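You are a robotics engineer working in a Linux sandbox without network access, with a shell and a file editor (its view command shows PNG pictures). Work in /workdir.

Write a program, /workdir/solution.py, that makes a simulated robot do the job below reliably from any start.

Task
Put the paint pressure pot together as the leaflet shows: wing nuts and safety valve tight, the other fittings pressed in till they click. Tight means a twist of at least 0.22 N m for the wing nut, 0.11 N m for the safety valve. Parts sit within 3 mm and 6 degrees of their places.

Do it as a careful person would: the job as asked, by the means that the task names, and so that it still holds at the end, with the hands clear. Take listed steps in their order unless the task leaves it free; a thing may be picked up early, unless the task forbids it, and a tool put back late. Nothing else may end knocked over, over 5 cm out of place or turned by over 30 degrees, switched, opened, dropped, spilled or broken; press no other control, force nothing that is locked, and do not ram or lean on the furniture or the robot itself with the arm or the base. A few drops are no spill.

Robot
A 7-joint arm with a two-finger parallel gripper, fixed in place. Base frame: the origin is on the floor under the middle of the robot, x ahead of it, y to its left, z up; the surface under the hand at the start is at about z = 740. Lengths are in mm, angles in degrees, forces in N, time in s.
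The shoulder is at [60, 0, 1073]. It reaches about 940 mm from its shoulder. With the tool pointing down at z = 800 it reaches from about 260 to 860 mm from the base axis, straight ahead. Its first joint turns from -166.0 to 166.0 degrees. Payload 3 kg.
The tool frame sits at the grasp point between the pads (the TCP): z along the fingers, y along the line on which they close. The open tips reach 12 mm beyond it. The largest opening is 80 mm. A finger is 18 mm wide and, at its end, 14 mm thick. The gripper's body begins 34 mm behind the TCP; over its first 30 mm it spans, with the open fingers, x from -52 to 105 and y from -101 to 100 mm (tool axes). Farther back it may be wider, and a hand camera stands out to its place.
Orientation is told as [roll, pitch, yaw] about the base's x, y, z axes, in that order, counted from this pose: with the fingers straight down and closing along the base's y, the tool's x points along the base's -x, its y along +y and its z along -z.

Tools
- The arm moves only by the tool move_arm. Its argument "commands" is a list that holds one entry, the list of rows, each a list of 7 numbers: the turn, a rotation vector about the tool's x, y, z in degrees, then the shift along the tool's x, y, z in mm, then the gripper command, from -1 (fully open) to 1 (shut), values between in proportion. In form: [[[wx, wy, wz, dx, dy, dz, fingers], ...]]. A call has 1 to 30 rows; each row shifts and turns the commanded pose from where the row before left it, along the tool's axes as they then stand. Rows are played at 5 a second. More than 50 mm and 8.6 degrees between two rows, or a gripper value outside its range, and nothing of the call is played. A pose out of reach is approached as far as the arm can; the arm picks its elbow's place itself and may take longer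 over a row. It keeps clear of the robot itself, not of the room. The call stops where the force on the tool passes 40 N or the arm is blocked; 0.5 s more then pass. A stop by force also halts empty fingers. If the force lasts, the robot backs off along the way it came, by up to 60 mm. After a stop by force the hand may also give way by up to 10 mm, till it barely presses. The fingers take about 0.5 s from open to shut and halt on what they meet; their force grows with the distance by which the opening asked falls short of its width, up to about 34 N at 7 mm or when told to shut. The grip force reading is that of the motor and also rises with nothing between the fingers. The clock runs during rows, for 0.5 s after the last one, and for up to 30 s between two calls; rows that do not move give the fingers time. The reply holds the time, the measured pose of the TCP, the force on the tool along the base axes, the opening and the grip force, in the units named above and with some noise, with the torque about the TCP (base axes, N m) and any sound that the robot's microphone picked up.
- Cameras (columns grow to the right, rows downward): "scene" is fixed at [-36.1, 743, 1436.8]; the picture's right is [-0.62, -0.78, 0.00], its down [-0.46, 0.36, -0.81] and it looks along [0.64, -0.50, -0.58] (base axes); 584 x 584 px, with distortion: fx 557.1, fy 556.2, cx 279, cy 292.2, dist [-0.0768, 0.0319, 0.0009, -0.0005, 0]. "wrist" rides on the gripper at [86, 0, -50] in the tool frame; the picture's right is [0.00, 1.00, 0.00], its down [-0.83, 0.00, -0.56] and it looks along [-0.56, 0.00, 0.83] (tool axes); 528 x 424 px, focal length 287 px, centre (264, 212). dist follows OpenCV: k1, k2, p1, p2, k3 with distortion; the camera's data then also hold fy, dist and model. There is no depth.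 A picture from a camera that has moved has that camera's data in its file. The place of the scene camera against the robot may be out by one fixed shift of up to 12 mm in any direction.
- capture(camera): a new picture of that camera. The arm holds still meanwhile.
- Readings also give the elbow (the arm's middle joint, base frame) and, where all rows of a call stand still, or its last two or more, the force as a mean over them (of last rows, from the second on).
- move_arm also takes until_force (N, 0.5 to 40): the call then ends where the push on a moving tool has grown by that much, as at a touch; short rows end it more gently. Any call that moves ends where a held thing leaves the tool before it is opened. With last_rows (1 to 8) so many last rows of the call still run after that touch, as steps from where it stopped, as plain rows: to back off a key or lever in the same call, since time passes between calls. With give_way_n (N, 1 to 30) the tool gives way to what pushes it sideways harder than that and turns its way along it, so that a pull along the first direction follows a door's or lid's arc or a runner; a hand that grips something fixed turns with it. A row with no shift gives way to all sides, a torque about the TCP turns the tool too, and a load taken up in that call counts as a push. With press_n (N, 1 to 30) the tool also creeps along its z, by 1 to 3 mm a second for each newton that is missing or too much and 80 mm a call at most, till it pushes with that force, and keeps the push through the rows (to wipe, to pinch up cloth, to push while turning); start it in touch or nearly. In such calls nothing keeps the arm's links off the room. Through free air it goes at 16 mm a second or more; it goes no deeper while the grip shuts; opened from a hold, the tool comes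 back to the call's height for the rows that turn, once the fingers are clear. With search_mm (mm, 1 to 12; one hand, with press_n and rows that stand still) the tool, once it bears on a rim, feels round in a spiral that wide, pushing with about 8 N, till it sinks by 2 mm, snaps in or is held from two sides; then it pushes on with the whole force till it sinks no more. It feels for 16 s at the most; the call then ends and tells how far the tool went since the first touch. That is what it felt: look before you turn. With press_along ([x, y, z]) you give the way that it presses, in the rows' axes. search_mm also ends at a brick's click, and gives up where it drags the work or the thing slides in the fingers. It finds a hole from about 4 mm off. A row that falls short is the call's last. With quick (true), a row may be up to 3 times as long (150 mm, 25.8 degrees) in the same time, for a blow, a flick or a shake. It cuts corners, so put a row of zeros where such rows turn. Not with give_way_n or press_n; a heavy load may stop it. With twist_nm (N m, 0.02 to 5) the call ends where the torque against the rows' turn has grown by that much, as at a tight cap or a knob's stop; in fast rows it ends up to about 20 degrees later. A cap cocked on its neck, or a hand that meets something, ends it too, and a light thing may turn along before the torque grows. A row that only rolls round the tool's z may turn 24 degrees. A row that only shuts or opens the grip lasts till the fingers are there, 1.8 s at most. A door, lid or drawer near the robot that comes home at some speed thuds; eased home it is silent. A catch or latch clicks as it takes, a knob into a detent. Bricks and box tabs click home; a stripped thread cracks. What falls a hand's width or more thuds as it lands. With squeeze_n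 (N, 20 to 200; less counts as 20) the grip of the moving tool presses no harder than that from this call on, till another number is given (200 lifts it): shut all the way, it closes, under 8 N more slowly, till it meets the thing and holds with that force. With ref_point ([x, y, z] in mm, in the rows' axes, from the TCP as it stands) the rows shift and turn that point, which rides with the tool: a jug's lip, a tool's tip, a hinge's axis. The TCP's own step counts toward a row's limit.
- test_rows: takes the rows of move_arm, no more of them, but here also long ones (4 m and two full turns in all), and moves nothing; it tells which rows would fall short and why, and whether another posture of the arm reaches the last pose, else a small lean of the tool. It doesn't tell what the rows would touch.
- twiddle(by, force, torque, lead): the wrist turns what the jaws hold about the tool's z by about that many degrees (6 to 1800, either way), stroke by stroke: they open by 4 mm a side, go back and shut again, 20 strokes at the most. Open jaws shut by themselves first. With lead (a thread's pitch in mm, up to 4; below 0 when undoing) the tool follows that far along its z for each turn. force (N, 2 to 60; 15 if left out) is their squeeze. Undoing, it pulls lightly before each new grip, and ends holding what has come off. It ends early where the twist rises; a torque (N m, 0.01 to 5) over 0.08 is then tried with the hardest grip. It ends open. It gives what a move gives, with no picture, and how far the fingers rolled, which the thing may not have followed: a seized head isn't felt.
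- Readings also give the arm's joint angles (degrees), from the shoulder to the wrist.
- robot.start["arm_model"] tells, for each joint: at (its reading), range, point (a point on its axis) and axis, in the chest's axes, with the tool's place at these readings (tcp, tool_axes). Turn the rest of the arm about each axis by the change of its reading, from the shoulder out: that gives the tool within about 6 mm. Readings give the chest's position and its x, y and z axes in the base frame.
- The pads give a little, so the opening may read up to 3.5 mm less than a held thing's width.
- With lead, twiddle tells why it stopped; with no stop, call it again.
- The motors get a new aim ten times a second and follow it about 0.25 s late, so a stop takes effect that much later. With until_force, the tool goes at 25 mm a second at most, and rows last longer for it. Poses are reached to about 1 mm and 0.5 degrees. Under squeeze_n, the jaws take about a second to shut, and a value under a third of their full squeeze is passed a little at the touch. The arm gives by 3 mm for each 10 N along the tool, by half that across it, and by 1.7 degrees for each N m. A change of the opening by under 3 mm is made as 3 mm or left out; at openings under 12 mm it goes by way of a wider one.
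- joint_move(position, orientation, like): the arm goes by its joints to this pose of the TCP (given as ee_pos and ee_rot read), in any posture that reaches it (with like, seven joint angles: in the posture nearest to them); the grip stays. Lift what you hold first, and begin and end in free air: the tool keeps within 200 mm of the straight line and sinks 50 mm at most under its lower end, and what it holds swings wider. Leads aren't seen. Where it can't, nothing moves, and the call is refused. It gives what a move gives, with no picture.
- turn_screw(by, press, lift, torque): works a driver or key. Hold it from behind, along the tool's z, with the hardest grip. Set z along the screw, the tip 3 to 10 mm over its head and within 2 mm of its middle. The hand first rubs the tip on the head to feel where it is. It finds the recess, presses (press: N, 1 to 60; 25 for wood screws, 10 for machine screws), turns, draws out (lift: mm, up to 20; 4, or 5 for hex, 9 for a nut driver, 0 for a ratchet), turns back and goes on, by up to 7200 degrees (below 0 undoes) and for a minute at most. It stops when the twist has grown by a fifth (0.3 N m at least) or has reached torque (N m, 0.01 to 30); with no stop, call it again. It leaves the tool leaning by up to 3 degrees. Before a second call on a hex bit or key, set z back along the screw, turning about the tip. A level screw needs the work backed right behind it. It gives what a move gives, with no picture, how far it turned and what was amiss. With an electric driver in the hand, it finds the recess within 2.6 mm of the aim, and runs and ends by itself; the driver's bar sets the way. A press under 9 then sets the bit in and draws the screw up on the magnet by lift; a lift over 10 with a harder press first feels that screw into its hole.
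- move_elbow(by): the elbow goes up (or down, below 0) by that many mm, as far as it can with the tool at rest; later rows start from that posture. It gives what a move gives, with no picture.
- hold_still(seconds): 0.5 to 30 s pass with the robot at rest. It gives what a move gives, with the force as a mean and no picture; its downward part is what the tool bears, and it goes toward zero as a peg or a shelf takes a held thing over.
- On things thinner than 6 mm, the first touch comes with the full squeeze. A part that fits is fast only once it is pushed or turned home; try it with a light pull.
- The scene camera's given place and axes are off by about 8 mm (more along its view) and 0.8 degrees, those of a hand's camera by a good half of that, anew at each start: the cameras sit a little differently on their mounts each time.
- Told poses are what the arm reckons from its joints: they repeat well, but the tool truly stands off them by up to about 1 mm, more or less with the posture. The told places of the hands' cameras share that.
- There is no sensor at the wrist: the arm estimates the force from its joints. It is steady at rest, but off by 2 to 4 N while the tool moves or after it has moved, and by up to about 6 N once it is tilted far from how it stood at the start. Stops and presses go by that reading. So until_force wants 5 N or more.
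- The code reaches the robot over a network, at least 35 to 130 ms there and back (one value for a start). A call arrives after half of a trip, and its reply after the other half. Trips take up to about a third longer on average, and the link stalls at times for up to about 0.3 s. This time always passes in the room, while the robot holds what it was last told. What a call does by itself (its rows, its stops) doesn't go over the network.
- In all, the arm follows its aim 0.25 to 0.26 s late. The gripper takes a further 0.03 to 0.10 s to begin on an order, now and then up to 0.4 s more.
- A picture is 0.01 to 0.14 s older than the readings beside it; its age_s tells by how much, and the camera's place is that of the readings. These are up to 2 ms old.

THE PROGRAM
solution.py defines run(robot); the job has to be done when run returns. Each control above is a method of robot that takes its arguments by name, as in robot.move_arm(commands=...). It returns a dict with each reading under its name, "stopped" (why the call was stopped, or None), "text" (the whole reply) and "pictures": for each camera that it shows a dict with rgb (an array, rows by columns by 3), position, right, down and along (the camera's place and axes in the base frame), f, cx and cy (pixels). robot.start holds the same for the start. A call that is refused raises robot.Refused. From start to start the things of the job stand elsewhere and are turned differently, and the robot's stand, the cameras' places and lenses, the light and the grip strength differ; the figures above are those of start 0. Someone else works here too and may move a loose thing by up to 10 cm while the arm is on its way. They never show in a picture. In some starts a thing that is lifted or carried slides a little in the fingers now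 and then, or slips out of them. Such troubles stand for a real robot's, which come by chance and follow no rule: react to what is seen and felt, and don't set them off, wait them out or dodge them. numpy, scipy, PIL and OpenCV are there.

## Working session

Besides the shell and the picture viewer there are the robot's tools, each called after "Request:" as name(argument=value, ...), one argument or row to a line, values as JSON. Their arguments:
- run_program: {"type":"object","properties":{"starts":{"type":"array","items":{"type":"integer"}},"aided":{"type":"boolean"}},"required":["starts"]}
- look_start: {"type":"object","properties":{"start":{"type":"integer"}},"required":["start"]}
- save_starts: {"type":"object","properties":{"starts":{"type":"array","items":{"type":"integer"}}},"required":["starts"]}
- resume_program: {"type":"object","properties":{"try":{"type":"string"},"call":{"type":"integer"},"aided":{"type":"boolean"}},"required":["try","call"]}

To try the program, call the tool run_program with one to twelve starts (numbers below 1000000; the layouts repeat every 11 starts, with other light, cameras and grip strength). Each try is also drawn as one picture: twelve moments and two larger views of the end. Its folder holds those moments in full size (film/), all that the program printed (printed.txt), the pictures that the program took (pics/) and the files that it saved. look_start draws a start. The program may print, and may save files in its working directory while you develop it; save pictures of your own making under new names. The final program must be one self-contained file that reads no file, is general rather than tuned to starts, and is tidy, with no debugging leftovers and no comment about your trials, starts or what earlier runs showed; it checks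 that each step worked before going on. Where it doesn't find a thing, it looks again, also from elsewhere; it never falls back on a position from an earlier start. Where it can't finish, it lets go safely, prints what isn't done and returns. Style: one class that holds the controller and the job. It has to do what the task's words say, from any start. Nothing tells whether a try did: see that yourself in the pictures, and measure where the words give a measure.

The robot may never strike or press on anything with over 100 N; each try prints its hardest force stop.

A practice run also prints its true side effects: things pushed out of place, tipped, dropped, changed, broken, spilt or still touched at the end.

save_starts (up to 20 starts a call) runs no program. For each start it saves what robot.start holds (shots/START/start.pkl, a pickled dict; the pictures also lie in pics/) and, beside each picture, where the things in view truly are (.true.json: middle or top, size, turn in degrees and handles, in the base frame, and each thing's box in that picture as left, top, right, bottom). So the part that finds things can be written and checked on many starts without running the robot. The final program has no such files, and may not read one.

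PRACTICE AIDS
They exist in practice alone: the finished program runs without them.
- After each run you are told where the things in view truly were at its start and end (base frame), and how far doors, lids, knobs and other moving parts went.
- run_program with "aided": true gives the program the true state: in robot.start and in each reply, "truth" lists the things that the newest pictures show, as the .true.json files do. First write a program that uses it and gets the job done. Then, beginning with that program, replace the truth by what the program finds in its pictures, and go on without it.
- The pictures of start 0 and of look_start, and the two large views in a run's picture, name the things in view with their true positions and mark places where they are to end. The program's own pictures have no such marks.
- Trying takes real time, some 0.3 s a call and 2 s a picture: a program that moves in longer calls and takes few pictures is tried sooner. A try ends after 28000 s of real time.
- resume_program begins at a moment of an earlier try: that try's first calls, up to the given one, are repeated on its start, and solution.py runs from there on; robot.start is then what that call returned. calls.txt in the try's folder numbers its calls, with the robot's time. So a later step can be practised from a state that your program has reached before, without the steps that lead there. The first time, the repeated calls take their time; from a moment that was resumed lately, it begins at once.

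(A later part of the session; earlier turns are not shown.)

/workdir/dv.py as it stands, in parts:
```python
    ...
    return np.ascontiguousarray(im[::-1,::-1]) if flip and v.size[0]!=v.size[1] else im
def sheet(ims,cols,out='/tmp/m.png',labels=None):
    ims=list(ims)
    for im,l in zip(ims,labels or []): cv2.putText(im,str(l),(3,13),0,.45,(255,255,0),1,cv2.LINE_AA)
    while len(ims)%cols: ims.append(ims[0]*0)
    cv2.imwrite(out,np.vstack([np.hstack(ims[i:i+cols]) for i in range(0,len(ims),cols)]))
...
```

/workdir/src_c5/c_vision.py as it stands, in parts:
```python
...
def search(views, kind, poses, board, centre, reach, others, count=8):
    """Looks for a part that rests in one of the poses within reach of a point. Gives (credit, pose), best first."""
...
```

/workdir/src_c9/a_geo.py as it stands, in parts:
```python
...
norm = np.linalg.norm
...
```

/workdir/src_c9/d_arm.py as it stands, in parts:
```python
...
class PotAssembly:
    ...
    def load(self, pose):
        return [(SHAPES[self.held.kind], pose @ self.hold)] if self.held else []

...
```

Request:
run_program(
  starts=[121,122,123,124,125,126,127,128,129,130,131],
)

```text
start 121: the program ran to its end; ended at 1463 s after 693 calls; force stops 0; side effects: none; picture: runs/044_start121/film.png
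truly, at the start (base frame, mm): pot liner middle [776.0, -227.0, 813.0], turned 46.0 degrees; lid gasket middle [746.0, -55.0, 766.0], turned -90.0 degrees; pot lid middle [721.0, 385.0, 782.0], turned -90.0 degrees; wing nut middle [496.0, 532.0, 760.0], turned -108.0 degrees; wing nut middle [507.0, 453.0, 760.0], turned -92.0 degrees; wing nut middle [572.0, 449.0, 760.0], turned 73.0 degrees; wing nut middle [483.0, 608.0, 748.0], turned 17.0 degrees; pickup tube middle [556.0, -25.0, 837.0], turned -90.0 degrees; air regulator middle [556.0, -90.0, 789.0], turned -90.0 degrees; regulator knob middle [635.0, -45.0, 763.0], turned 84.0 degrees; pressure gauge middle [493.0, -212.0, 773.0], turned -177.0 degrees; safety valve middle [556.0, -225.0, 785.0], turned -90.0 degrees
truly, at the end (base frame, mm): pot lid middle [706.0, 145.0, 905.0], turned -90.0 degrees; wing nut middle [765.0, 86.0, 904.0], turned 31.0 degrees; wing nut middle [766.0, 203.0, 904.0], turned 19.0 degrees; wing nut middle [648.0, 204.0, 904.0], turned 17.0 degrees; wing nut middle [647.0, 86.0, 904.0], turned 22.0 degrees; pickup tube middle [706.0, 191.0, 856.0], turned -60.0 degrees; air regulator middle [706.0, 145.0, 940.0], turned -90.0 degrees; regulator knob middle [706.0, 145.0, 971.0], turned -25.0 degrees; pressure gauge middle [706.0, 95.0, 918.0], turned -137.0 degrees; safety valve middle [656.0, 145.0, 919.0], turned -40.0 degrees; pressure pot middle [707.0, 145.0, 831.0], turned -90.0 degrees; paint pot board middle [671.0, 145.0, 776.0], turned -90.0 degrees
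Trouble: the nut slipped out of the fingers
Trouble: the nut slipped out of the fingers
Trouble: the nut slipped out of the fingers
The pot is put together.

start 122: the program ran to its end; ended at 1279 s after 594 calls; force stops 0; side effects: none; picture: runs/044_start122/film.png
truly, at the start (base frame, mm): pot liner middle [704.0, -323.0, 813.0], turned -51.0 degrees; lid gasket middle [746.0, -105.0, 766.0], turned -90.0 degrees; pot lid middle [721.0, 335.0, 782.0], turned -90.0 degrees; wing nut middle [637.0, 458.0, 760.0], turned 15.0 degrees; wing nut middle [588.0, 400.0, 760.0], turned 95.0 degrees; wing nut middle [576.0, 355.0, 760.0], turned 9.0 degrees; wing nut middle [545.0, 166.0, 760.0], turned -14.0 degrees; pickup tube middle [556.0, -75.0, 837.0], turned -90.0 degrees; air regulator middle [556.0, -140.0, 789.0], turned -90.0 degrees; regulator knob middle [477.0, 59.0, 758.0], turned -180.0 degrees; pressure gauge middle [497.0, -148.0, 773.0], turned 61.0 degrees; safety valve middle [556.0, -275.0, 785.0], turned -90.0 degrees; pressure pot middle [706.0, 95.0, 831.0], turned -90.0 degrees; paint pot board middle [671.0, 95.0, 776.0], turned -90.0 degrees
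truly, at the end (base frame, mm): pot lid middle [706.0, 94.0, 905.0], turned -91.0 degrees; wing nut middle [648.0, 154.0, 904.0], turned -164.0 degrees; wing nut middle [764.0, 35.0, 904.0], turned 20.0 degrees; wing nut middle [647.0, 37.0, 904.0], turned 17.0 degrees; wing nut middle [766.0, 153.0, 904.0], turned 27.0 degrees; pickup tube middle [706.0, 140.0, 856.0], turned -80.0 degrees; air regulator middle [706.0, 94.0, 940.0], turned -101.0 degrees; regulator knob middle [706.0, 94.0, 971.0], turned -158.0 degrees; pressure gauge middle [705.0, 44.0, 918.0], turned 80.0 degrees; safety valve middle [656.0, 95.0, 919.0], turned -41.0 degrees; pressure pot middle [706.0, 95.0, 831.0], turned -91.0 degrees; paint pot board middle [671.0, 95.0, 776.0], turned -90.0 degrees
The pot is put together.

start 123: the program ran to its end; ended at 1147 s after 626 calls; force stops 0; side effects: none; picture: runs/044_start123/film.png
truly, at the start (base frame, mm): pot liner middle [778.0, -345.0, 813.0], turned -48.0 degrees; lid gasket middle [796.0, -155.0, 766.0], turned -90.0 degrees; pot lid middle [771.0, 285.0, 782.0], turned -90.0 degrees; wing nut middle [547.0, 423.0, 760.0], turned -126.0 degrees; wing nut middle [558.0, 339.0, 760.0], turned 68.0 degrees; wing nut middle [633.0, 383.0, 760.0], turned 101.0 degrees; wing nut middle [536.0, 503.0, 750.0], turned 115.0 degrees; pickup tube middle [606.0, -125.0, 837.0], turned -90.0 degrees; air regulator middle [606.0, -190.0, 789.0], turned -90.0 degrees; regulator knob middle [543.0, 151.0, 763.0], turned 174.0 degrees; pressure gauge middle [573.0, -64.0, 773.0], turned -153.0 degrees; safety valve middle [606.0, -325.0, 785.0], turned -90.0 degrees
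truly, at the end (base frame, mm): pot lid middle [756.0, 45.0, 905.0], turned -92.0 degrees; wing nut middle [813.0, -15.0, 904.0], turned 22.0 degrees; wing nut middle [696.0, -13.0, 904.0], turned -162.0 degrees; wing nut middle [698.0, 104.0, 904.0], turned 5.0 degrees; wing nut middle [815.0, 102.0, 904.0], turned 22.0 degrees; pickup tube middle [758.0, 91.0, 856.0], turned -34.0 degrees; air regulator middle [756.0, 45.0, 940.0], turned -101.0 degrees; regulator knob middle [756.0, 45.0, 971.0], turned 163.0 degrees; pressure gauge middle [755.0, -5.0, 918.0], turned 175.0 degrees; safety valve middle [706.0, 46.0, 919.0], turned -42.0 degrees; pressure pot middle [756.0, 45.0, 831.0], turned -91.0 degrees; paint pot board middle [721.0, 45.0, 776.0], turned -90.0 degrees
The pot is put together.

start 124: the program ran to its end; ended at 1131 s after 650 calls; force stops 0; side effects: none; picture: runs/044_start124/film.png
truly, at the start (base frame, mm): pot liner middle [783.0, -254.0, 813.0], turned 149.0 degrees; lid gasket middle [746.0, -55.0, 766.0], turned -90.0 degrees; pot lid middle [721.0, 385.0, 782.0], turned -90.0 degrees; wing nut middle [538.0, 501.0, 760.0], turned -105.0 degrees; wing nut middle [595.0, 537.0, 760.0], turned 95.0 degrees; wing nut middle [575.0, 414.0, 760.0], turned 118.0 degrees; wing nut middle [500.0, 251.0, 760.0], turned 16.0 degrees; pickup tube middle [556.0, -25.0, 837.0], turned -90.0 degrees; air regulator middle [556.0, -90.0, 789.0], turned -90.0 degrees; regulator knob middle [565.0, 357.0, 763.0], turned -62.0 degrees; pressure gauge middle [483.0, -171.0, 761.0], turned -109.0 degrees; safety valve middle [556.0, -225.0, 785.0], turned -90.0 degrees; pressure pot middle [706.0, 145.0, 831.0],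 turned -90.0 degrees
truly, at the end (base frame, mm): pot lid middle [706.0, 145.0, 905.0], turned -91.0 degrees; wing nut middle [766.0, 203.0, 904.0], turned 21.0 degrees; wing nut middle [764.0, 85.0, 904.0], turned 17.0 degrees; wing nut middle [647.0, 87.0, 904.0], turned 14.0 degrees; wing nut middle [649.0, 205.0, 904.0], turned 11.0 degrees; pickup tube middle [707.0, 191.0, 856.0], turned -71.0 degrees; air regulator middle [706.0, 145.0, 940.0], turned -91.0 degrees; regulator knob middle [706.0, 145.0, 971.0], turned -82.0 degrees; pressure gauge middle [705.0, 95.0, 918.0], turned -90.0 degrees; safety valve middle [656.0, 146.0, 919.0], turned -42.0 degrees; pressure pot middle [706.0, 145.0, 831.0], turned -91.0 degrees; paint pot board middle [671.0, 145.0, 776.0], turned -90.0 degrees; leaflet middle [1032.0, 339.0, 873.0], turned -91.0 degrees
The pot is put together.

start 125: the program ran to its end; ended at 1559 s after 724 calls; force stops 0; side effects: none; picture: runs/044_start125/film.png
truly, at the start (base frame, mm): pot liner middle [849.0, -303.0, 813.0], turned 78.0 degrees; lid gasket middle [796.0, -55.0, 766.0], turned -90.0 degrees; pot lid middle [771.0, 385.0, 782.0], turned -90.0 degrees; wing nut middle [645.0, 534.0, 760.0], turned -61.0 degrees; wing nut middle [555.0, 485.0, 760.0], turned -165.0 degrees; wing nut middle [628.0, 438.0, 760.0], turned 35.0 degrees; wing nut middle [568.0, 76.0, 760.0], turned -83.0 degrees; pickup tube middle [606.0, -25.0, 837.0], turned -90.0 degrees; air regulator middle [606.0, -90.0, 789.0], turned -90.0 degrees; regulator knob middle [546.0, 345.0, 763.0], turned 51.0 degrees; pressure gauge middle [696.0, -264.0, 773.0], turned 149.0 degrees; safety valve middle [606.0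, -225.0, 785.0], turned -90.0 degrees; pressure pot middle [756.0, 145.0, 831.0], turned -90.0 degrees; paint pot board middle [721.0, 145.0, 776.0], turned -90.0 degrees
truly, at the end (base frame, mm): pot lid middle [757.0, 146.0, 905.0], turned -90.0 degrees; wing nut middle [815.0, 86.0, 904.0], turned -159.0 degrees; wing nut middle [698.0, 86.0, 904.0], turned 10.0 degrees; wing nut middle [698.0, 204.0, 904.0], turned 30.0 degrees; wing nut middle [815.0, 204.0, 904.0], turned 22.0 degrees; pickup tube middle [757.0, 192.0, 856.0], turned -69.0 degrees; air regulator middle [757.0, 146.0, 940.0], turned -100.0 degrees; regulator knob middle [757.0, 146.0, 971.0], turned 155.0 degrees; pressure gauge middle [758.0, 96.0, 918.0], turned 169.0 degrees; safety valve middle [707.0, 145.0, 919.0], turned -47.0 degrees; pressure pot middle [757.0, 145.0, 831.0], turned -90.0 degrees; paint pot board middle [721.0, 145.0, 776.0], turned -90.0 degrees
Trouble: the gauge slipped out of the fingers
Trouble: the gauge went down beside its seat
Trouble: the gauge slipped out of the fingers
Trouble: the gauge doesn't click
Trouble: the knob slipped out of the fingers
The pot is put together.

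start 126: the program ran to its end; ended at 1511 s after 746 calls; force stops 1, the hardest at 40 N; side effects: none; picture: runs/044_start126/film.png
truly, at the start (base frame, mm): pot liner middle [796.0, 401.0, 813.0], turned -52.0 degrees; lid gasket middle [602.0, 453.0, 766.0], turned -45.0 degrees; pot lid middle [273.0, 747.0, 782.0], turned -45.0 degrees; wing nut middle [100.0, 796.0, 760.0], turned -106.0 degrees; wing nut middle [69.0, 714.0, 760.0], turned 62.0 degrees; wing nut middle [113.0, 622.0, 760.0], turned -43.0 degrees; wing nut middle [272.0, 445.0, 760.0], turned -6.0 degrees; pickup tube middle [446.0, 340.0, 837.0], turned -45.0 degrees; air regulator middle [492.0, 294.0, 789.0], turned -45.0 degrees; regulator knob middle [467.0, 238.0, 763.0], turned 122.0 degrees; pressure gauge middle [692.0, 176.0, 761.0], turned -128.0 degrees; safety valve middle [588.0, 199.0, 785.0], turned -45.0 degrees
truly, at the end (base frame, mm): pot lid middle [433.0, 567.0, 905.0], turned -45.0 degrees; wing nut middle [433.0, 649.0, 904.0], turned -115.0 degrees; wing nut middle [349.0, 567.0, 904.0], turned -116.0 degrees; wing nut middle [515.0, 566.0, 904.0], turned 68.0 degrees; wing nut middle [432.0, 483.0, 904.0], turned 47.0 degrees; pickup tube middle [400.0, 599.0, 856.0], turned 7.0 degrees; air regulator middle [433.0, 567.0, 940.0], turned -45.0 degrees; regulator knob middle [433.0, 567.0, 971.0], turned 169.0 degrees; pressure gauge middle [468.0, 531.0, 918.0], turned -93.0 degrees; safety valve middle [397.0, 531.0, 919.0], turned 5.0 degrees; pressure pot middle [432.0, 566.0, 831.0], turned -45.0 degrees; paint pot board middle [407.0, 542.0, 776.0], turned -45.0 degrees; leaflet middle [562.0, 906.0, 873.0], turned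 -45.0 degrees
Trouble: the nut doesn't sit right
Trouble: the nut slipped out of the fingers
The pot is put together.

start 127: the program ran to its end; ended at 1109 s after 543 calls; force stops 0; side effects: none; picture: runs/044_start127/film.png
truly, at the start (base frame, mm): pot liner middle [782.0, -279.0, 813.0], turned -11.0 degrees; lid gasket middle [746.0, -105.0, 766.0], turned -90.0 degrees; pot lid middle [721.0, 335.0, 782.0], turned -90.0 degrees; wing nut middle [600.0, 478.0, 760.0], turned 160.0 degrees; wing nut middle [529.0, 516.0, 760.0], turned -10.0 degrees; wing nut middle [536.0, 345.0, 763.0], turned 0.0 degrees; wing nut middle [492.0, 249.0, 760.0], turned 179.0 degrees; pickup tube middle [556.0, -75.0, 837.0], turned -90.0 degrees; air regulator middle [556.0, -140.0, 789.0], turned -90.0 degrees; regulator knob middle [503.0, 175.0, 763.0], turned -88.0 degrees; pressure gauge middle [538.0, 16.0, 773.0], turned 90.0 degrees; safety valve middle [556.0, -275.0, 785.0], turned -90.0 degrees; pressure pot middle [706.0, 95.0, 831.0], turned -90.0 degrees
truly, at the end (base frame, mm): pot lid middle [707.0, 95.0, 905.0], turned -90.0 degrees; wing nut middle [647.0, 36.0, 904.0], turned 17.0 degrees; wing nut middle [765.0, 36.0, 904.0], turned -157.0 degrees; wing nut middle [648.0, 154.0, 904.0], turned 2.0 degrees; wing nut middle [765.0, 153.0, 904.0], turned 29.0 degrees; pickup tube middle [707.0, 141.0, 856.0], turned -50.0 degrees; air regulator middle [707.0, 95.0, 940.0], turned -100.0 degrees; regulator knob middle [707.0, 95.0, 971.0], turned -98.0 degrees; pressure gauge middle [707.0, 45.0, 918.0], turned 91.0 degrees; safety valve middle [657.0, 95.0, 919.0], turned -40.0 degrees; pressure pot middle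 [706.0, 95.0, 831.0], turned -90.0 degrees; paint pot board middle [671.0, 95.0, 776.0], turned -90.0 degrees; leaflet middle [1006.0, 316.0, 873.0], turned -95.0 degrees
The pot is put together.

start 128: the program ran to its end; ended at 1300 s after 605 calls; force stops 0; side effects: none; picture: runs/044_start128/film.png
truly, at the start (base frame, mm): pot liner middle [760.0, -343.0, 813.0], turned 28.0 degrees; lid gasket middle [696.0, -105.0, 766.0], turned -90.0 degrees; pot lid middle [671.0, 335.0, 782.0], turned -90.0 degrees; wing nut middle [464.0, 465.0, 760.0], turned -76.0 degrees; wing nut middle [578.0, 503.0, 760.0], turned -94.0 degrees; wing nut middle [539.0, 480.0, 760.0], turned 99.0 degrees; wing nut middle [432.0, 54.0, 749.0], turned 103.0 degrees; pickup tube middle [506.0, -75.0, 837.0], turned -90.0 degrees; air regulator middle [506.0, -140.0, 789.0], turned -90.0 degrees; regulator knob middle [522.0, 243.0, 763.0], turned -98.0 degrees; pressure gauge middle [572.0, -79.0, 773.0], turned -167.0 degrees; safety valve middle [506.0, -275.0, 785.0], turned -90.0 degrees
truly, at the end (base frame, mm): pot lid middle [657.0, 95.0, 905.0], turned -91.0 degrees; wing nut middle [599.0, 154.0, 904.0], turned 13.0 degrees; wing nut middle [597.0, 37.0, 904.0], turned 11.0 degrees; wing nut middle [714.0, 35.0, 904.0], turned 30.0 degrees; wing nut middle [716.0, 153.0, 904.0], turned -157.0 degrees; pickup tube middle [658.0, 141.0, 856.0], turned -31.0 degrees; air regulator middle [657.0, 95.0, 940.0], turned -101.0 degrees; regulator knob middle [657.0, 95.0, 971.0], turned -137.0 degrees; pressure gauge middle [657.0, 45.0, 918.0], turned -148.0 degrees; safety valve middle [607.0, 96.0, 919.0], turned -40.0 degrees;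 pressure pot middle [656.0, 95.0, 831.0], turned -91.0 degrees; paint pot board middle [621.0, 95.0, 776.0], turned -90.0 degrees
Trouble: the nut slipped out of the fingers
Trouble: the fingers missed the nut
The pot is put together.

start 129: the program ran to its end; ended at 2247 s after 985 calls; force stops 4, the hardest at 45 N; side effects: none; picture: runs/044_start129/film.png
truly, at the start (base frame, mm): pot liner middle [728.0, 199.0, 810.0], turned 2.0 degrees; lid gasket middle [531.0, 383.0, 766.0], turned -45.0 degrees; pot lid middle [202.0, 676.0, 782.0], turned -45.0 degrees; wing nut middle [90.0, 778.0, 760.0], turned 18.0 degrees; wing nut middle [-20.0, 613.0, 760.0], turned -31.0 degrees; wing nut middle [1.0, 710.0, 760.0], turned -39.0 degrees; wing nut middle [319.0, 324.0, 760.0], turned 171.0 degrees; pickup tube middle [375.0, 269.0, 837.0], turned -45.0 degrees; air regulator middle [421.0, 223.0, 789.0], turned -45.0 degrees; regulator knob middle [94.0, 479.0, 763.0], turned 165.0 degrees; pressure gauge middle [330.0, 208.0, 761.0], turned -38.0 degrees; safety valve middle [517.0, 128.0, 785.0], turned -45.0 degrees; pressure pot middle [361.0, 496.0, 831.0], turned -45.0 degrees; paint pot board middle [337.0, 471.0, 776.0], turned -45.0 degrees
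truly, at the end (base frame, mm): pot liner middle [346.0, 491.0, 824.0], turned -144.0 degrees; lid gasket middle [340.0, 484.0, 890.0], turned 20.0 degrees; pot lid middle [341.0, 486.0, 925.0], turned 6.0 degrees; wing nut middle [288.0, 420.0, 900.0], turned -100.0 degrees; wing nut middle [283.0, 816.0, 751.0], turned -132.0 degrees; wing nut middle [540.0, 483.0, 760.0], turned 121.0 degrees; wing nut middle [319.0, 319.0, 760.0], turned 170.0 degrees; pickup tube middle [368.0, 266.0, 837.0], turned -41.0 degrees; air regulator middle [414.0, 220.0, 789.0], turned -42.0 degrees; regulator knob middle [89.0, 473.0, 763.0], turned 165.0 degrees; pressure gauge middle [328.0, 206.0, 761.0], turned -38.0 degrees; safety valve middle [511.0, 126.0, 785.0], turned -41.0 degrees; pressure pot middle [346.0, 489.0, 837.0], turned 6.0 degrees; paint pot board middle [326.0, 466.0, 776.0], turned -44.0 degrees; leaflet middle [473.0, 856.0, 873.0], turned -41.0 degrees
Trouble: the gasket slipped out of the fingers
Trouble: the gasket slipped out of the fingers
Trouble: the gasket slipped out of the fingers
Trouble: the nut doesn't sit right
Trouble: the nut slipped out of the fingers
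Trouble: the nut doesn't sit right
Trouble: the nut doesn't sit right
Trouble: the nut slipped out of the fingers
Trouble: the nut slipped out of the fingers
Trouble: the arm fell short
Not done: nut, nut, nut, valve, tube, gauge, regulator, knob.

start 130: the program ran to its end; ended at 3717 s after 1681 calls; force stops 0; side effects: none; picture: runs/044_start130/film.png
truly, at the start (base frame, mm): pot liner middle [686.0, -330.0, 809.0], turned -133.0 degrees; lid gasket middle [696.0, -55.0, 766.0], turned -90.0 degrees; pot lid middle [671.0, 385.0, 782.0], turned -90.0 degrees; wing nut middle [532.0, 418.0, 760.0], turned -100.0 degrees; wing nut middle [545.0, 540.0, 760.0], turned -171.0 degrees; wing nut middle [471.0, 552.0, 760.0], turned -3.0 degrees; wing nut middle [455.0, 293.0, 760.0], turned 86.0 degrees; pickup tube middle [506.0, -25.0, 837.0], turned -90.0 degrees; air regulator middle [506.0, -90.0, 789.0], turned -90.0 degrees; regulator knob middle [533.0, 277.0, 763.0], turned -84.0 degrees; pressure gauge middle [428.0, -38.0, 761.0], turned -65.0 degrees; safety valve middle [506.0, -225.0, 785.0], turned -90.0 degrees
truly, at the end (base frame, mm): pot lid middle [657.0, 145.0, 905.0], turned -90.0 degrees; wing nut middle [597.0, 87.0, 904.0], turned -165.0 degrees; wing nut middle [716.0, 204.0, 904.0], turned -161.0 degrees; wing nut middle [715.0, 86.0, 904.0], turned 23.0 degrees; wing nut middle [598.0, 205.0, 904.0], turned 34.0 degrees; pickup tube middle [658.0, 191.0, 856.0], turned -60.0 degrees; air regulator middle [657.0, 145.0, 940.0], turned -90.0 degrees; regulator knob middle [657.0, 145.0, 971.0], turned -13.0 degrees; pressure gauge middle [657.0, 95.0, 918.0], turned -25.0 degrees; safety valve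 middle [607.0, 145.0, 919.0], turned -35.0 degrees; pressure pot middle [656.0, 145.0, 831.0], turned -90.0 degrees; paint pot board middle [621.0, 145.0, 776.0], turned -90.0 degrees
Trouble: the nut slipped out of the fingers
Trouble: the nut won't stand up
Trouble: the nut won't stand up
Trouble: the nut won't stand up
Trouble: the nut won't stand up
Trouble: the nut slipped out of the fingers
Trouble: the nut is never where it seemed to be
The pot is put together.

start 131: the program ran to its end; ended at 1255 s after 688 calls; force stops 0; side effects: none; picture: runs/044_start131/film.png
truly, at the start (base frame, mm): pot liner middle [816.0, -305.0, 813.0], turned -109.0 degrees; lid gasket middle [846.0, -105.0, 766.0], turned -90.0 degrees; pot lid middle [821.0, 335.0, 782.0], turned -90.0 degrees; wing nut middle [664.0, 398.0, 760.0], turned 174.0 degrees; wing nut middle [704.0, 458.0, 760.0], turned -3.0 degrees; wing nut middle [634.0, 507.0, 760.0], turned 128.0 degrees; wing nut middle [652.0, 207.0, 760.0], turned 170.0 degrees; pickup tube middle [656.0, -75.0, 837.0], turned -90.0 degrees; air regulator middle [656.0, -140.0, 789.0], turned -90.0 degrees; regulator knob middle [631.0, 61.0, 763.0], turned -24.0 degrees; pressure gauge middle [654.0, -331.0, 773.0], turned -60.0 degrees; safety valve middle [656.0, -275.0, 785.0], turned -90.0 degrees
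truly, at the end (base frame, mm): pot lid middle [807.0, 95.0, 905.0], turned -90.0 degrees; wing nut middle [866.0, 153.0, 904.0], turned -15.0 degrees; wing nut middle [749.0, 154.0, 904.0], turned 20.0 degrees; wing nut middle [865.0, 36.0, 904.0], turned 32.0 degrees; wing nut middle [747.0, 37.0, 904.0], turned 16.0 degrees; pickup tube middle [807.0, 141.0, 856.0], turned -59.0 degrees; air regulator middle [807.0, 95.0, 940.0], turned -100.0 degrees; regulator knob middle [807.0, 95.0, 971.0], turned -15.0 degrees; pressure gauge middle [807.0, 45.0, 918.0], turned -31.0 degrees; safety valve middle [757.0, 95.0, 919.0], turned 49.0 degrees; pressure pot middle [807.0, 95.0, 831.0], turned -91.0 degrees; paint pot board middle [771.0, 95.0, 776.0], turned -90.0 degrees; leaflet middle [1123.0, 255.0, 873.0], turned -93.0 degrees
Trouble: the arm fell short
Trouble: the nut slipped out of the fingers
The pot is put together.
```

View /workdir/runs/044_start129/film.png

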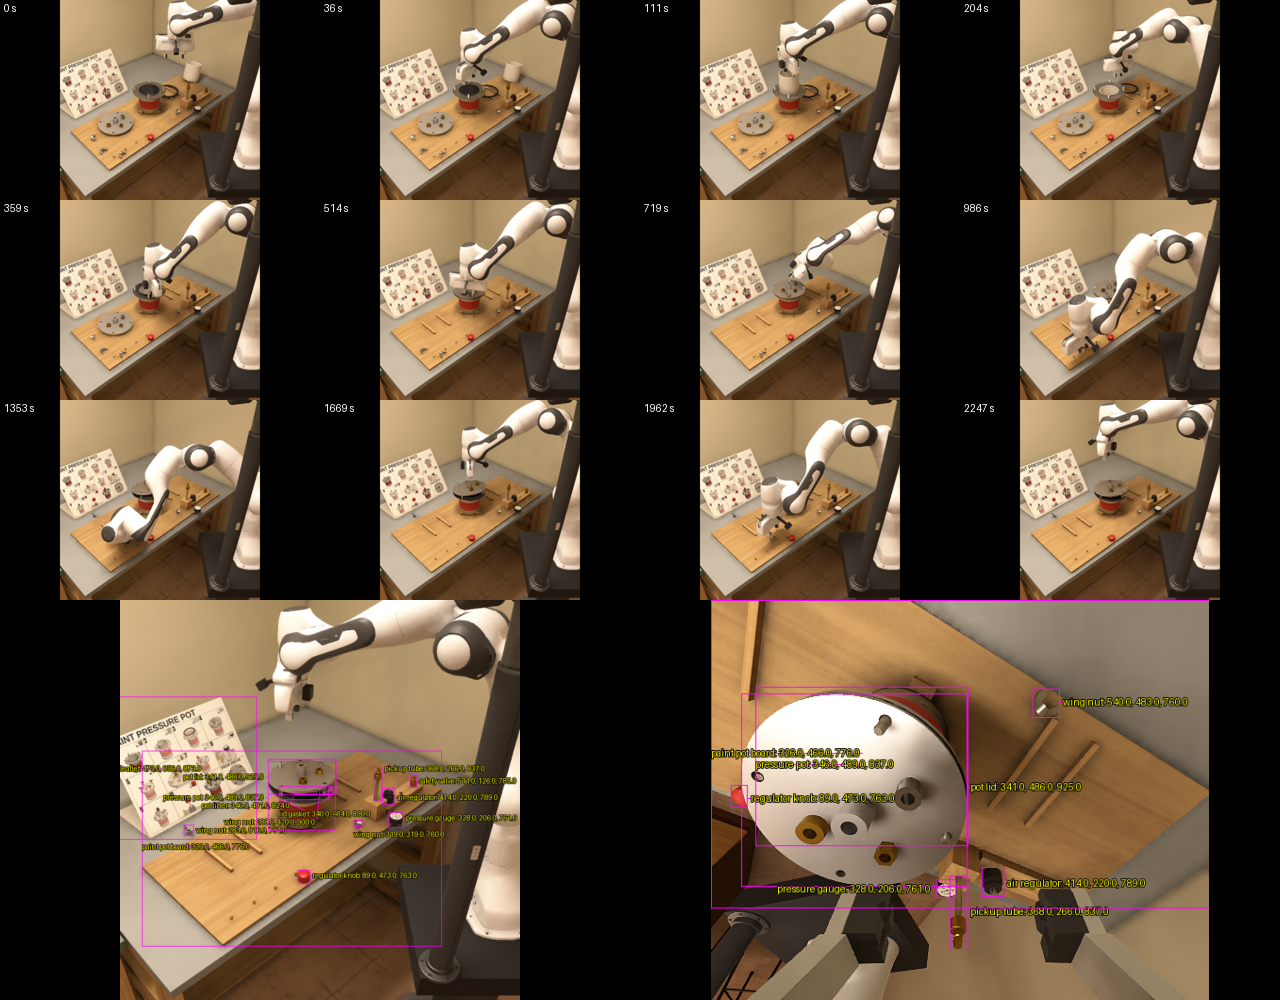

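```bash
cd /workdir
ls runs/044_start129 runs/044_start129/pics | head -20; ls runs/044_start129/pics | wc -l; head -5 runs/044_start129/calls.txt | cut -c1-300; cat runs/044_start129/printed.txt
```

```text
runs/044_start129:
calls.txt
film
film.png
pics
printed.txt
solution.py

runs/044_start129/pics:
000_scene.json
000_scene.png
000_wrist.json
000_wrist.png
001_scene.json
001_scene.png
004_wrist.json
004_wrist.png
005_wrist.json
005_wrist.png
007_wrist.json
512
1 0.1 s capture
2 9.8 s move_arm
3 9.9 s capture
4 10.0 s capture
5 13.4 s move_arm
Trouble: the gasket slipped out of the fingers
Trouble: the gasket slipped out of the fingers
Trouble: the gasket slipped out of the fingers
Trouble: the nut doesn't sit right
Trouble: the nut slipped out of the fingers
Trouble: the nut doesn't sit right
Trouble: the nut doesn't sit right
Trouble: the nut slipped out of the fingers
Trouble: the nut slipped out of the fingers
Trouble: the arm fell short
Not done: nut, nut, nut, valve, tube, gauge, regulator, knob.
```

```bash
cd /workdir && cat > t42.py <<'P'
# t42.py RUN first last [step] [cols] [scale]: montage of a run's own wrist pictures (one per burst)
import sys,glob,re,cv2,numpy as np
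r,a,b=sys.argv[1],int(sys.argv[2]),int(sys.argv[3]); step=int(sys.argv[4]) if len(sys.argv)>4 else 1
cols=int(sys.argv[5]) if len(sys.argv)>5 else 6; sc=float(sys.argv[6]) if len(sys.argv)>6 else 0.55
T={int(l.split()[0]):l.split()[1] for l in open('runs/'+r+'/calls.txt')}
ns=sorted(int(re.search(r'(\d+)_wrist',f)[1]) for f in glob.glob('runs/%s/pics/*_wrist.png'%r))
ns=[n for n in ns if a<=n<=b and n+1 not in ns][::step]
ims=[]
for n in ns:
    im=cv2.resize(cv2.imread('runs/%s/pics/%03d_wrist.png'%(r,n)),None,fx=sc,fy=sc,interpolation=cv2.INTER_AREA)
    cv2.putText(im,'%d %ss'%(n,T.get(n)),(3,14),0,0.5,(0,255,255),1); ims.append(im)
while len(ims)%cols: ims.append(ims[0]*0)
cv2.imwrite('/tmp/m.png',np.vstack([np.hstack(ims[i:i+cols]) for i in range(0,len(ims),cols)])); print(ns)
P
python3 t42.py 044_start129 50 260 1 7 0.5; awk '{print $4}' runs/044_start129/calls.txt | sort | uniq -c; grep -n joint runs/044_start129/calls.txt
```

```text
[52, 55, 62, 67, 71, 77, 82, 90, 93, 104, 111, 115, 118, 122, 124, 126, 131, 133, 140, 148, 152, 156, 160, 163, 171, 177, 181, 183, 188, 192, 200, 204, 212, 214, 222, 225, 231, 234, 258]
    254 capture
      5 joint_move
    726 move_arm
417:417 930.3 s joint_move
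650:650 1488.0 s joint_move
779:779 1760.1 s joint_move
888:888 2041.3 s joint_move
984:984 2241.5 s joint_move
```

View /tmp/m.png

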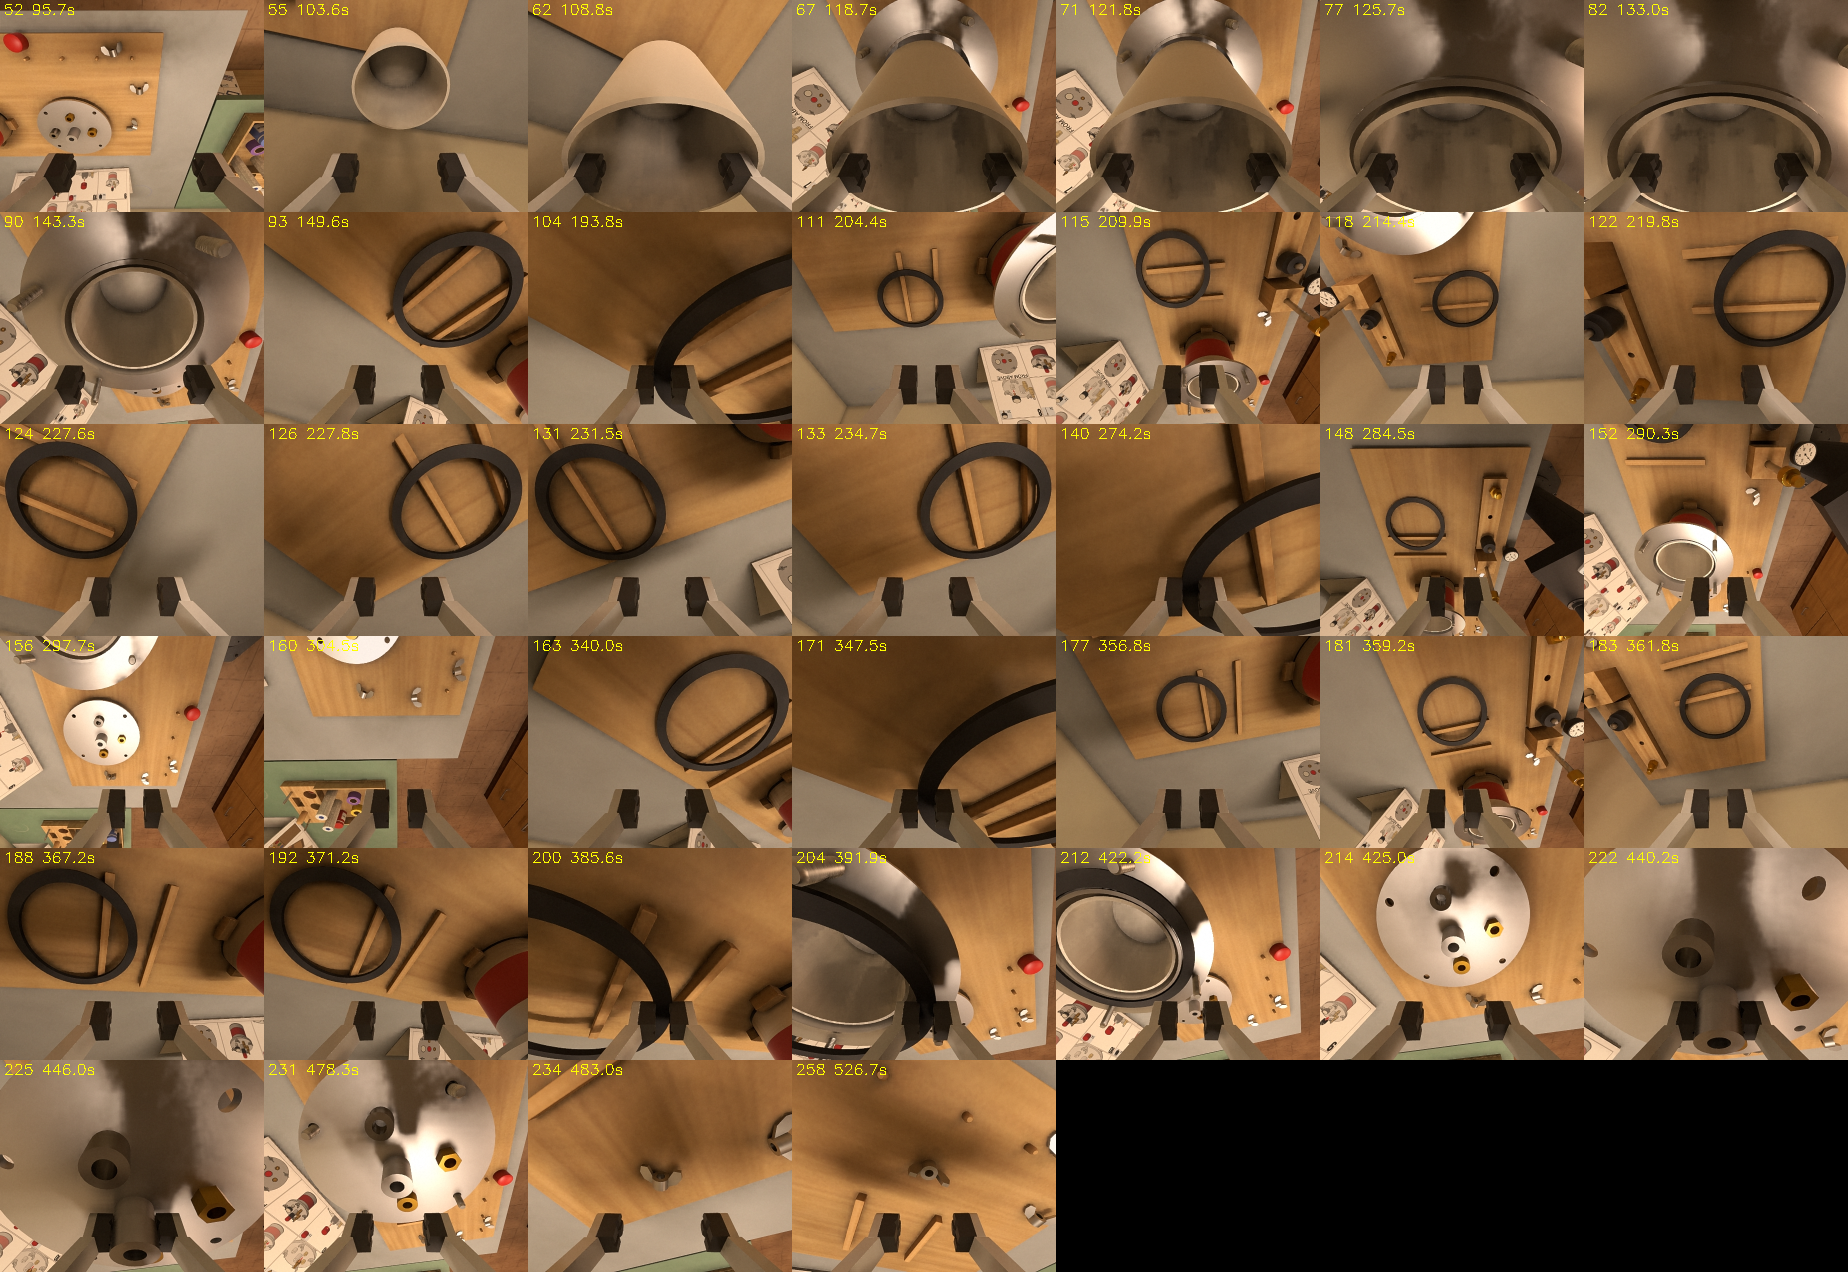

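```bash
cd /workdir && python3 t42.py 044_start129 258 520 1 7 0.5
```

```text
[258, 261, 269, 272, 320, 323, 347, 350, 358, 361, 365, 373, 376, 380, 440, 444, 448, 452, 456, 463, 466, 488, 492, 509, 513]
```

View /tmp/m.png

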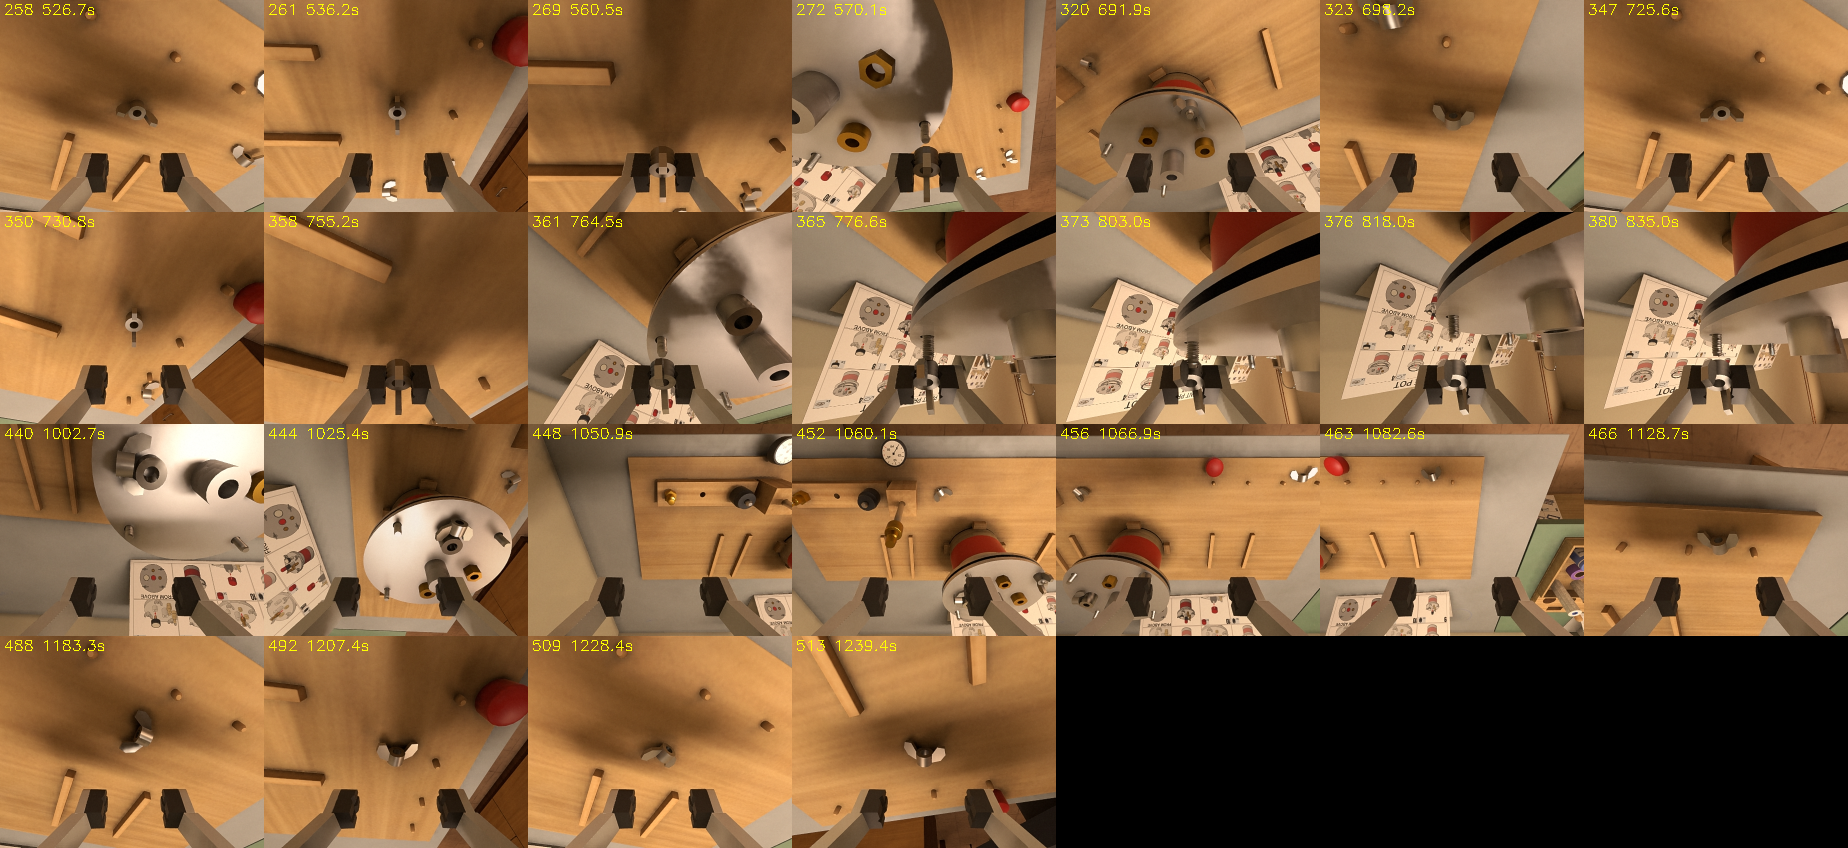

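```bash
cd /workdir && python3 - <<'P'
import cv2,numpy as np,json
r='runs/044_start129/pics/'
ns=[272,320,358,361,365,373]
ims=[cv2.imread(r+'%03d_wrist.png'%n) for n in ns]
for im,n in zip(ims,ns): cv2.putText(im,str(n),(3,16),0,0.6,(0,255,255),1)
cv2.imwrite('/tmp/m.png',np.vstack([np.hstack(ims[:3]),np.hstack(ims[3:])]))
import glob
for n in [272,320,358,361,365,373,376,380,440]:
    d=json.load(open(r+'%03d_wrist.json'%n)); 
    a=np.array(d['along']); dn=np.array(d['down']); z=0.83*a-0.56*dn
    print(n,np.round(d['position']),'tool z',np.round(z,2), 'lean %.0f'%np.degrees(np.arccos(-z[2]/np.linalg.norm(z))))
print(d.keys())
P
sed -n '266,275p;356,384p' runs/044_start129/calls.txt | tr '\n' ';'
```

```text
272 [315. 418. 987.] tool z [-0.01  0.01 -1.  ] lean 1
320 [ 195.  476. 1018.] tool z [ 0.01  0.   -1.  ] lean 0
358 [218. 586. 838.] tool z [-0.  0. -1.] lean 0
361 [453. 411. 985.] tool z [-0.01  0.01 -1.  ] lean 1
365 [454. 398. 920.] tool z [-0.04  0.55 -0.83] lean 34
373 [455. 400. 912.] tool z [-0.05  0.58 -0.81] lean 36
376 [454. 393. 923.] tool z [-0.07  0.65 -0.76] lean 41
380 [454. 386. 913.] tool z [-0.08  0.63 -0.77] lean 40
440 [ 391.  431. 1018.] tool z [-0.  0. -1.] lean 0
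dict_keys(['position', 'right', 'down', 'along', 'f', 'cx', 'cy', 'age_s'])
266 551.4 s move_arm;267 554.4 s move_arm;268 557.5 s move_arm;269 560.5 s move_arm;270 563.5 s move_arm;271 567.0 s move_arm;272 570.1 s move_arm;273 573.1 s move_arm;274 578.2 s move_arm;275 581.2 s move_arm;356 749.2 s move_arm;357 752.2 s move_arm;358 755.2 s move_arm;359 758.3 s move_arm;360 761.3 s move_arm;361 764.5 s move_arm;362 767.5 s move_arm;363 770.5 s move_arm;364 773.6 s move_arm;365 776.6 s move_arm;366 779.6 s move_arm;367 782.7 s move_arm;368 785.7 s move_arm;369 788.9 s move_arm;370 792.0 s move_arm;371 795.0 s move_arm;372 800.0 s move_arm;373 803.0 s move_arm;374 808.1 s move_arm;375 811.1 s move_arm;376 818.0 s move_arm;377 819.4 s move_arm;378 825.0 s move_arm;379 828.2 s move_arm;380 835.0 s move_arm;381 836.5 s move_arm;382 842.2 s move_arm;383 845.2 s move_arm;384 852.1 s move_arm;
```

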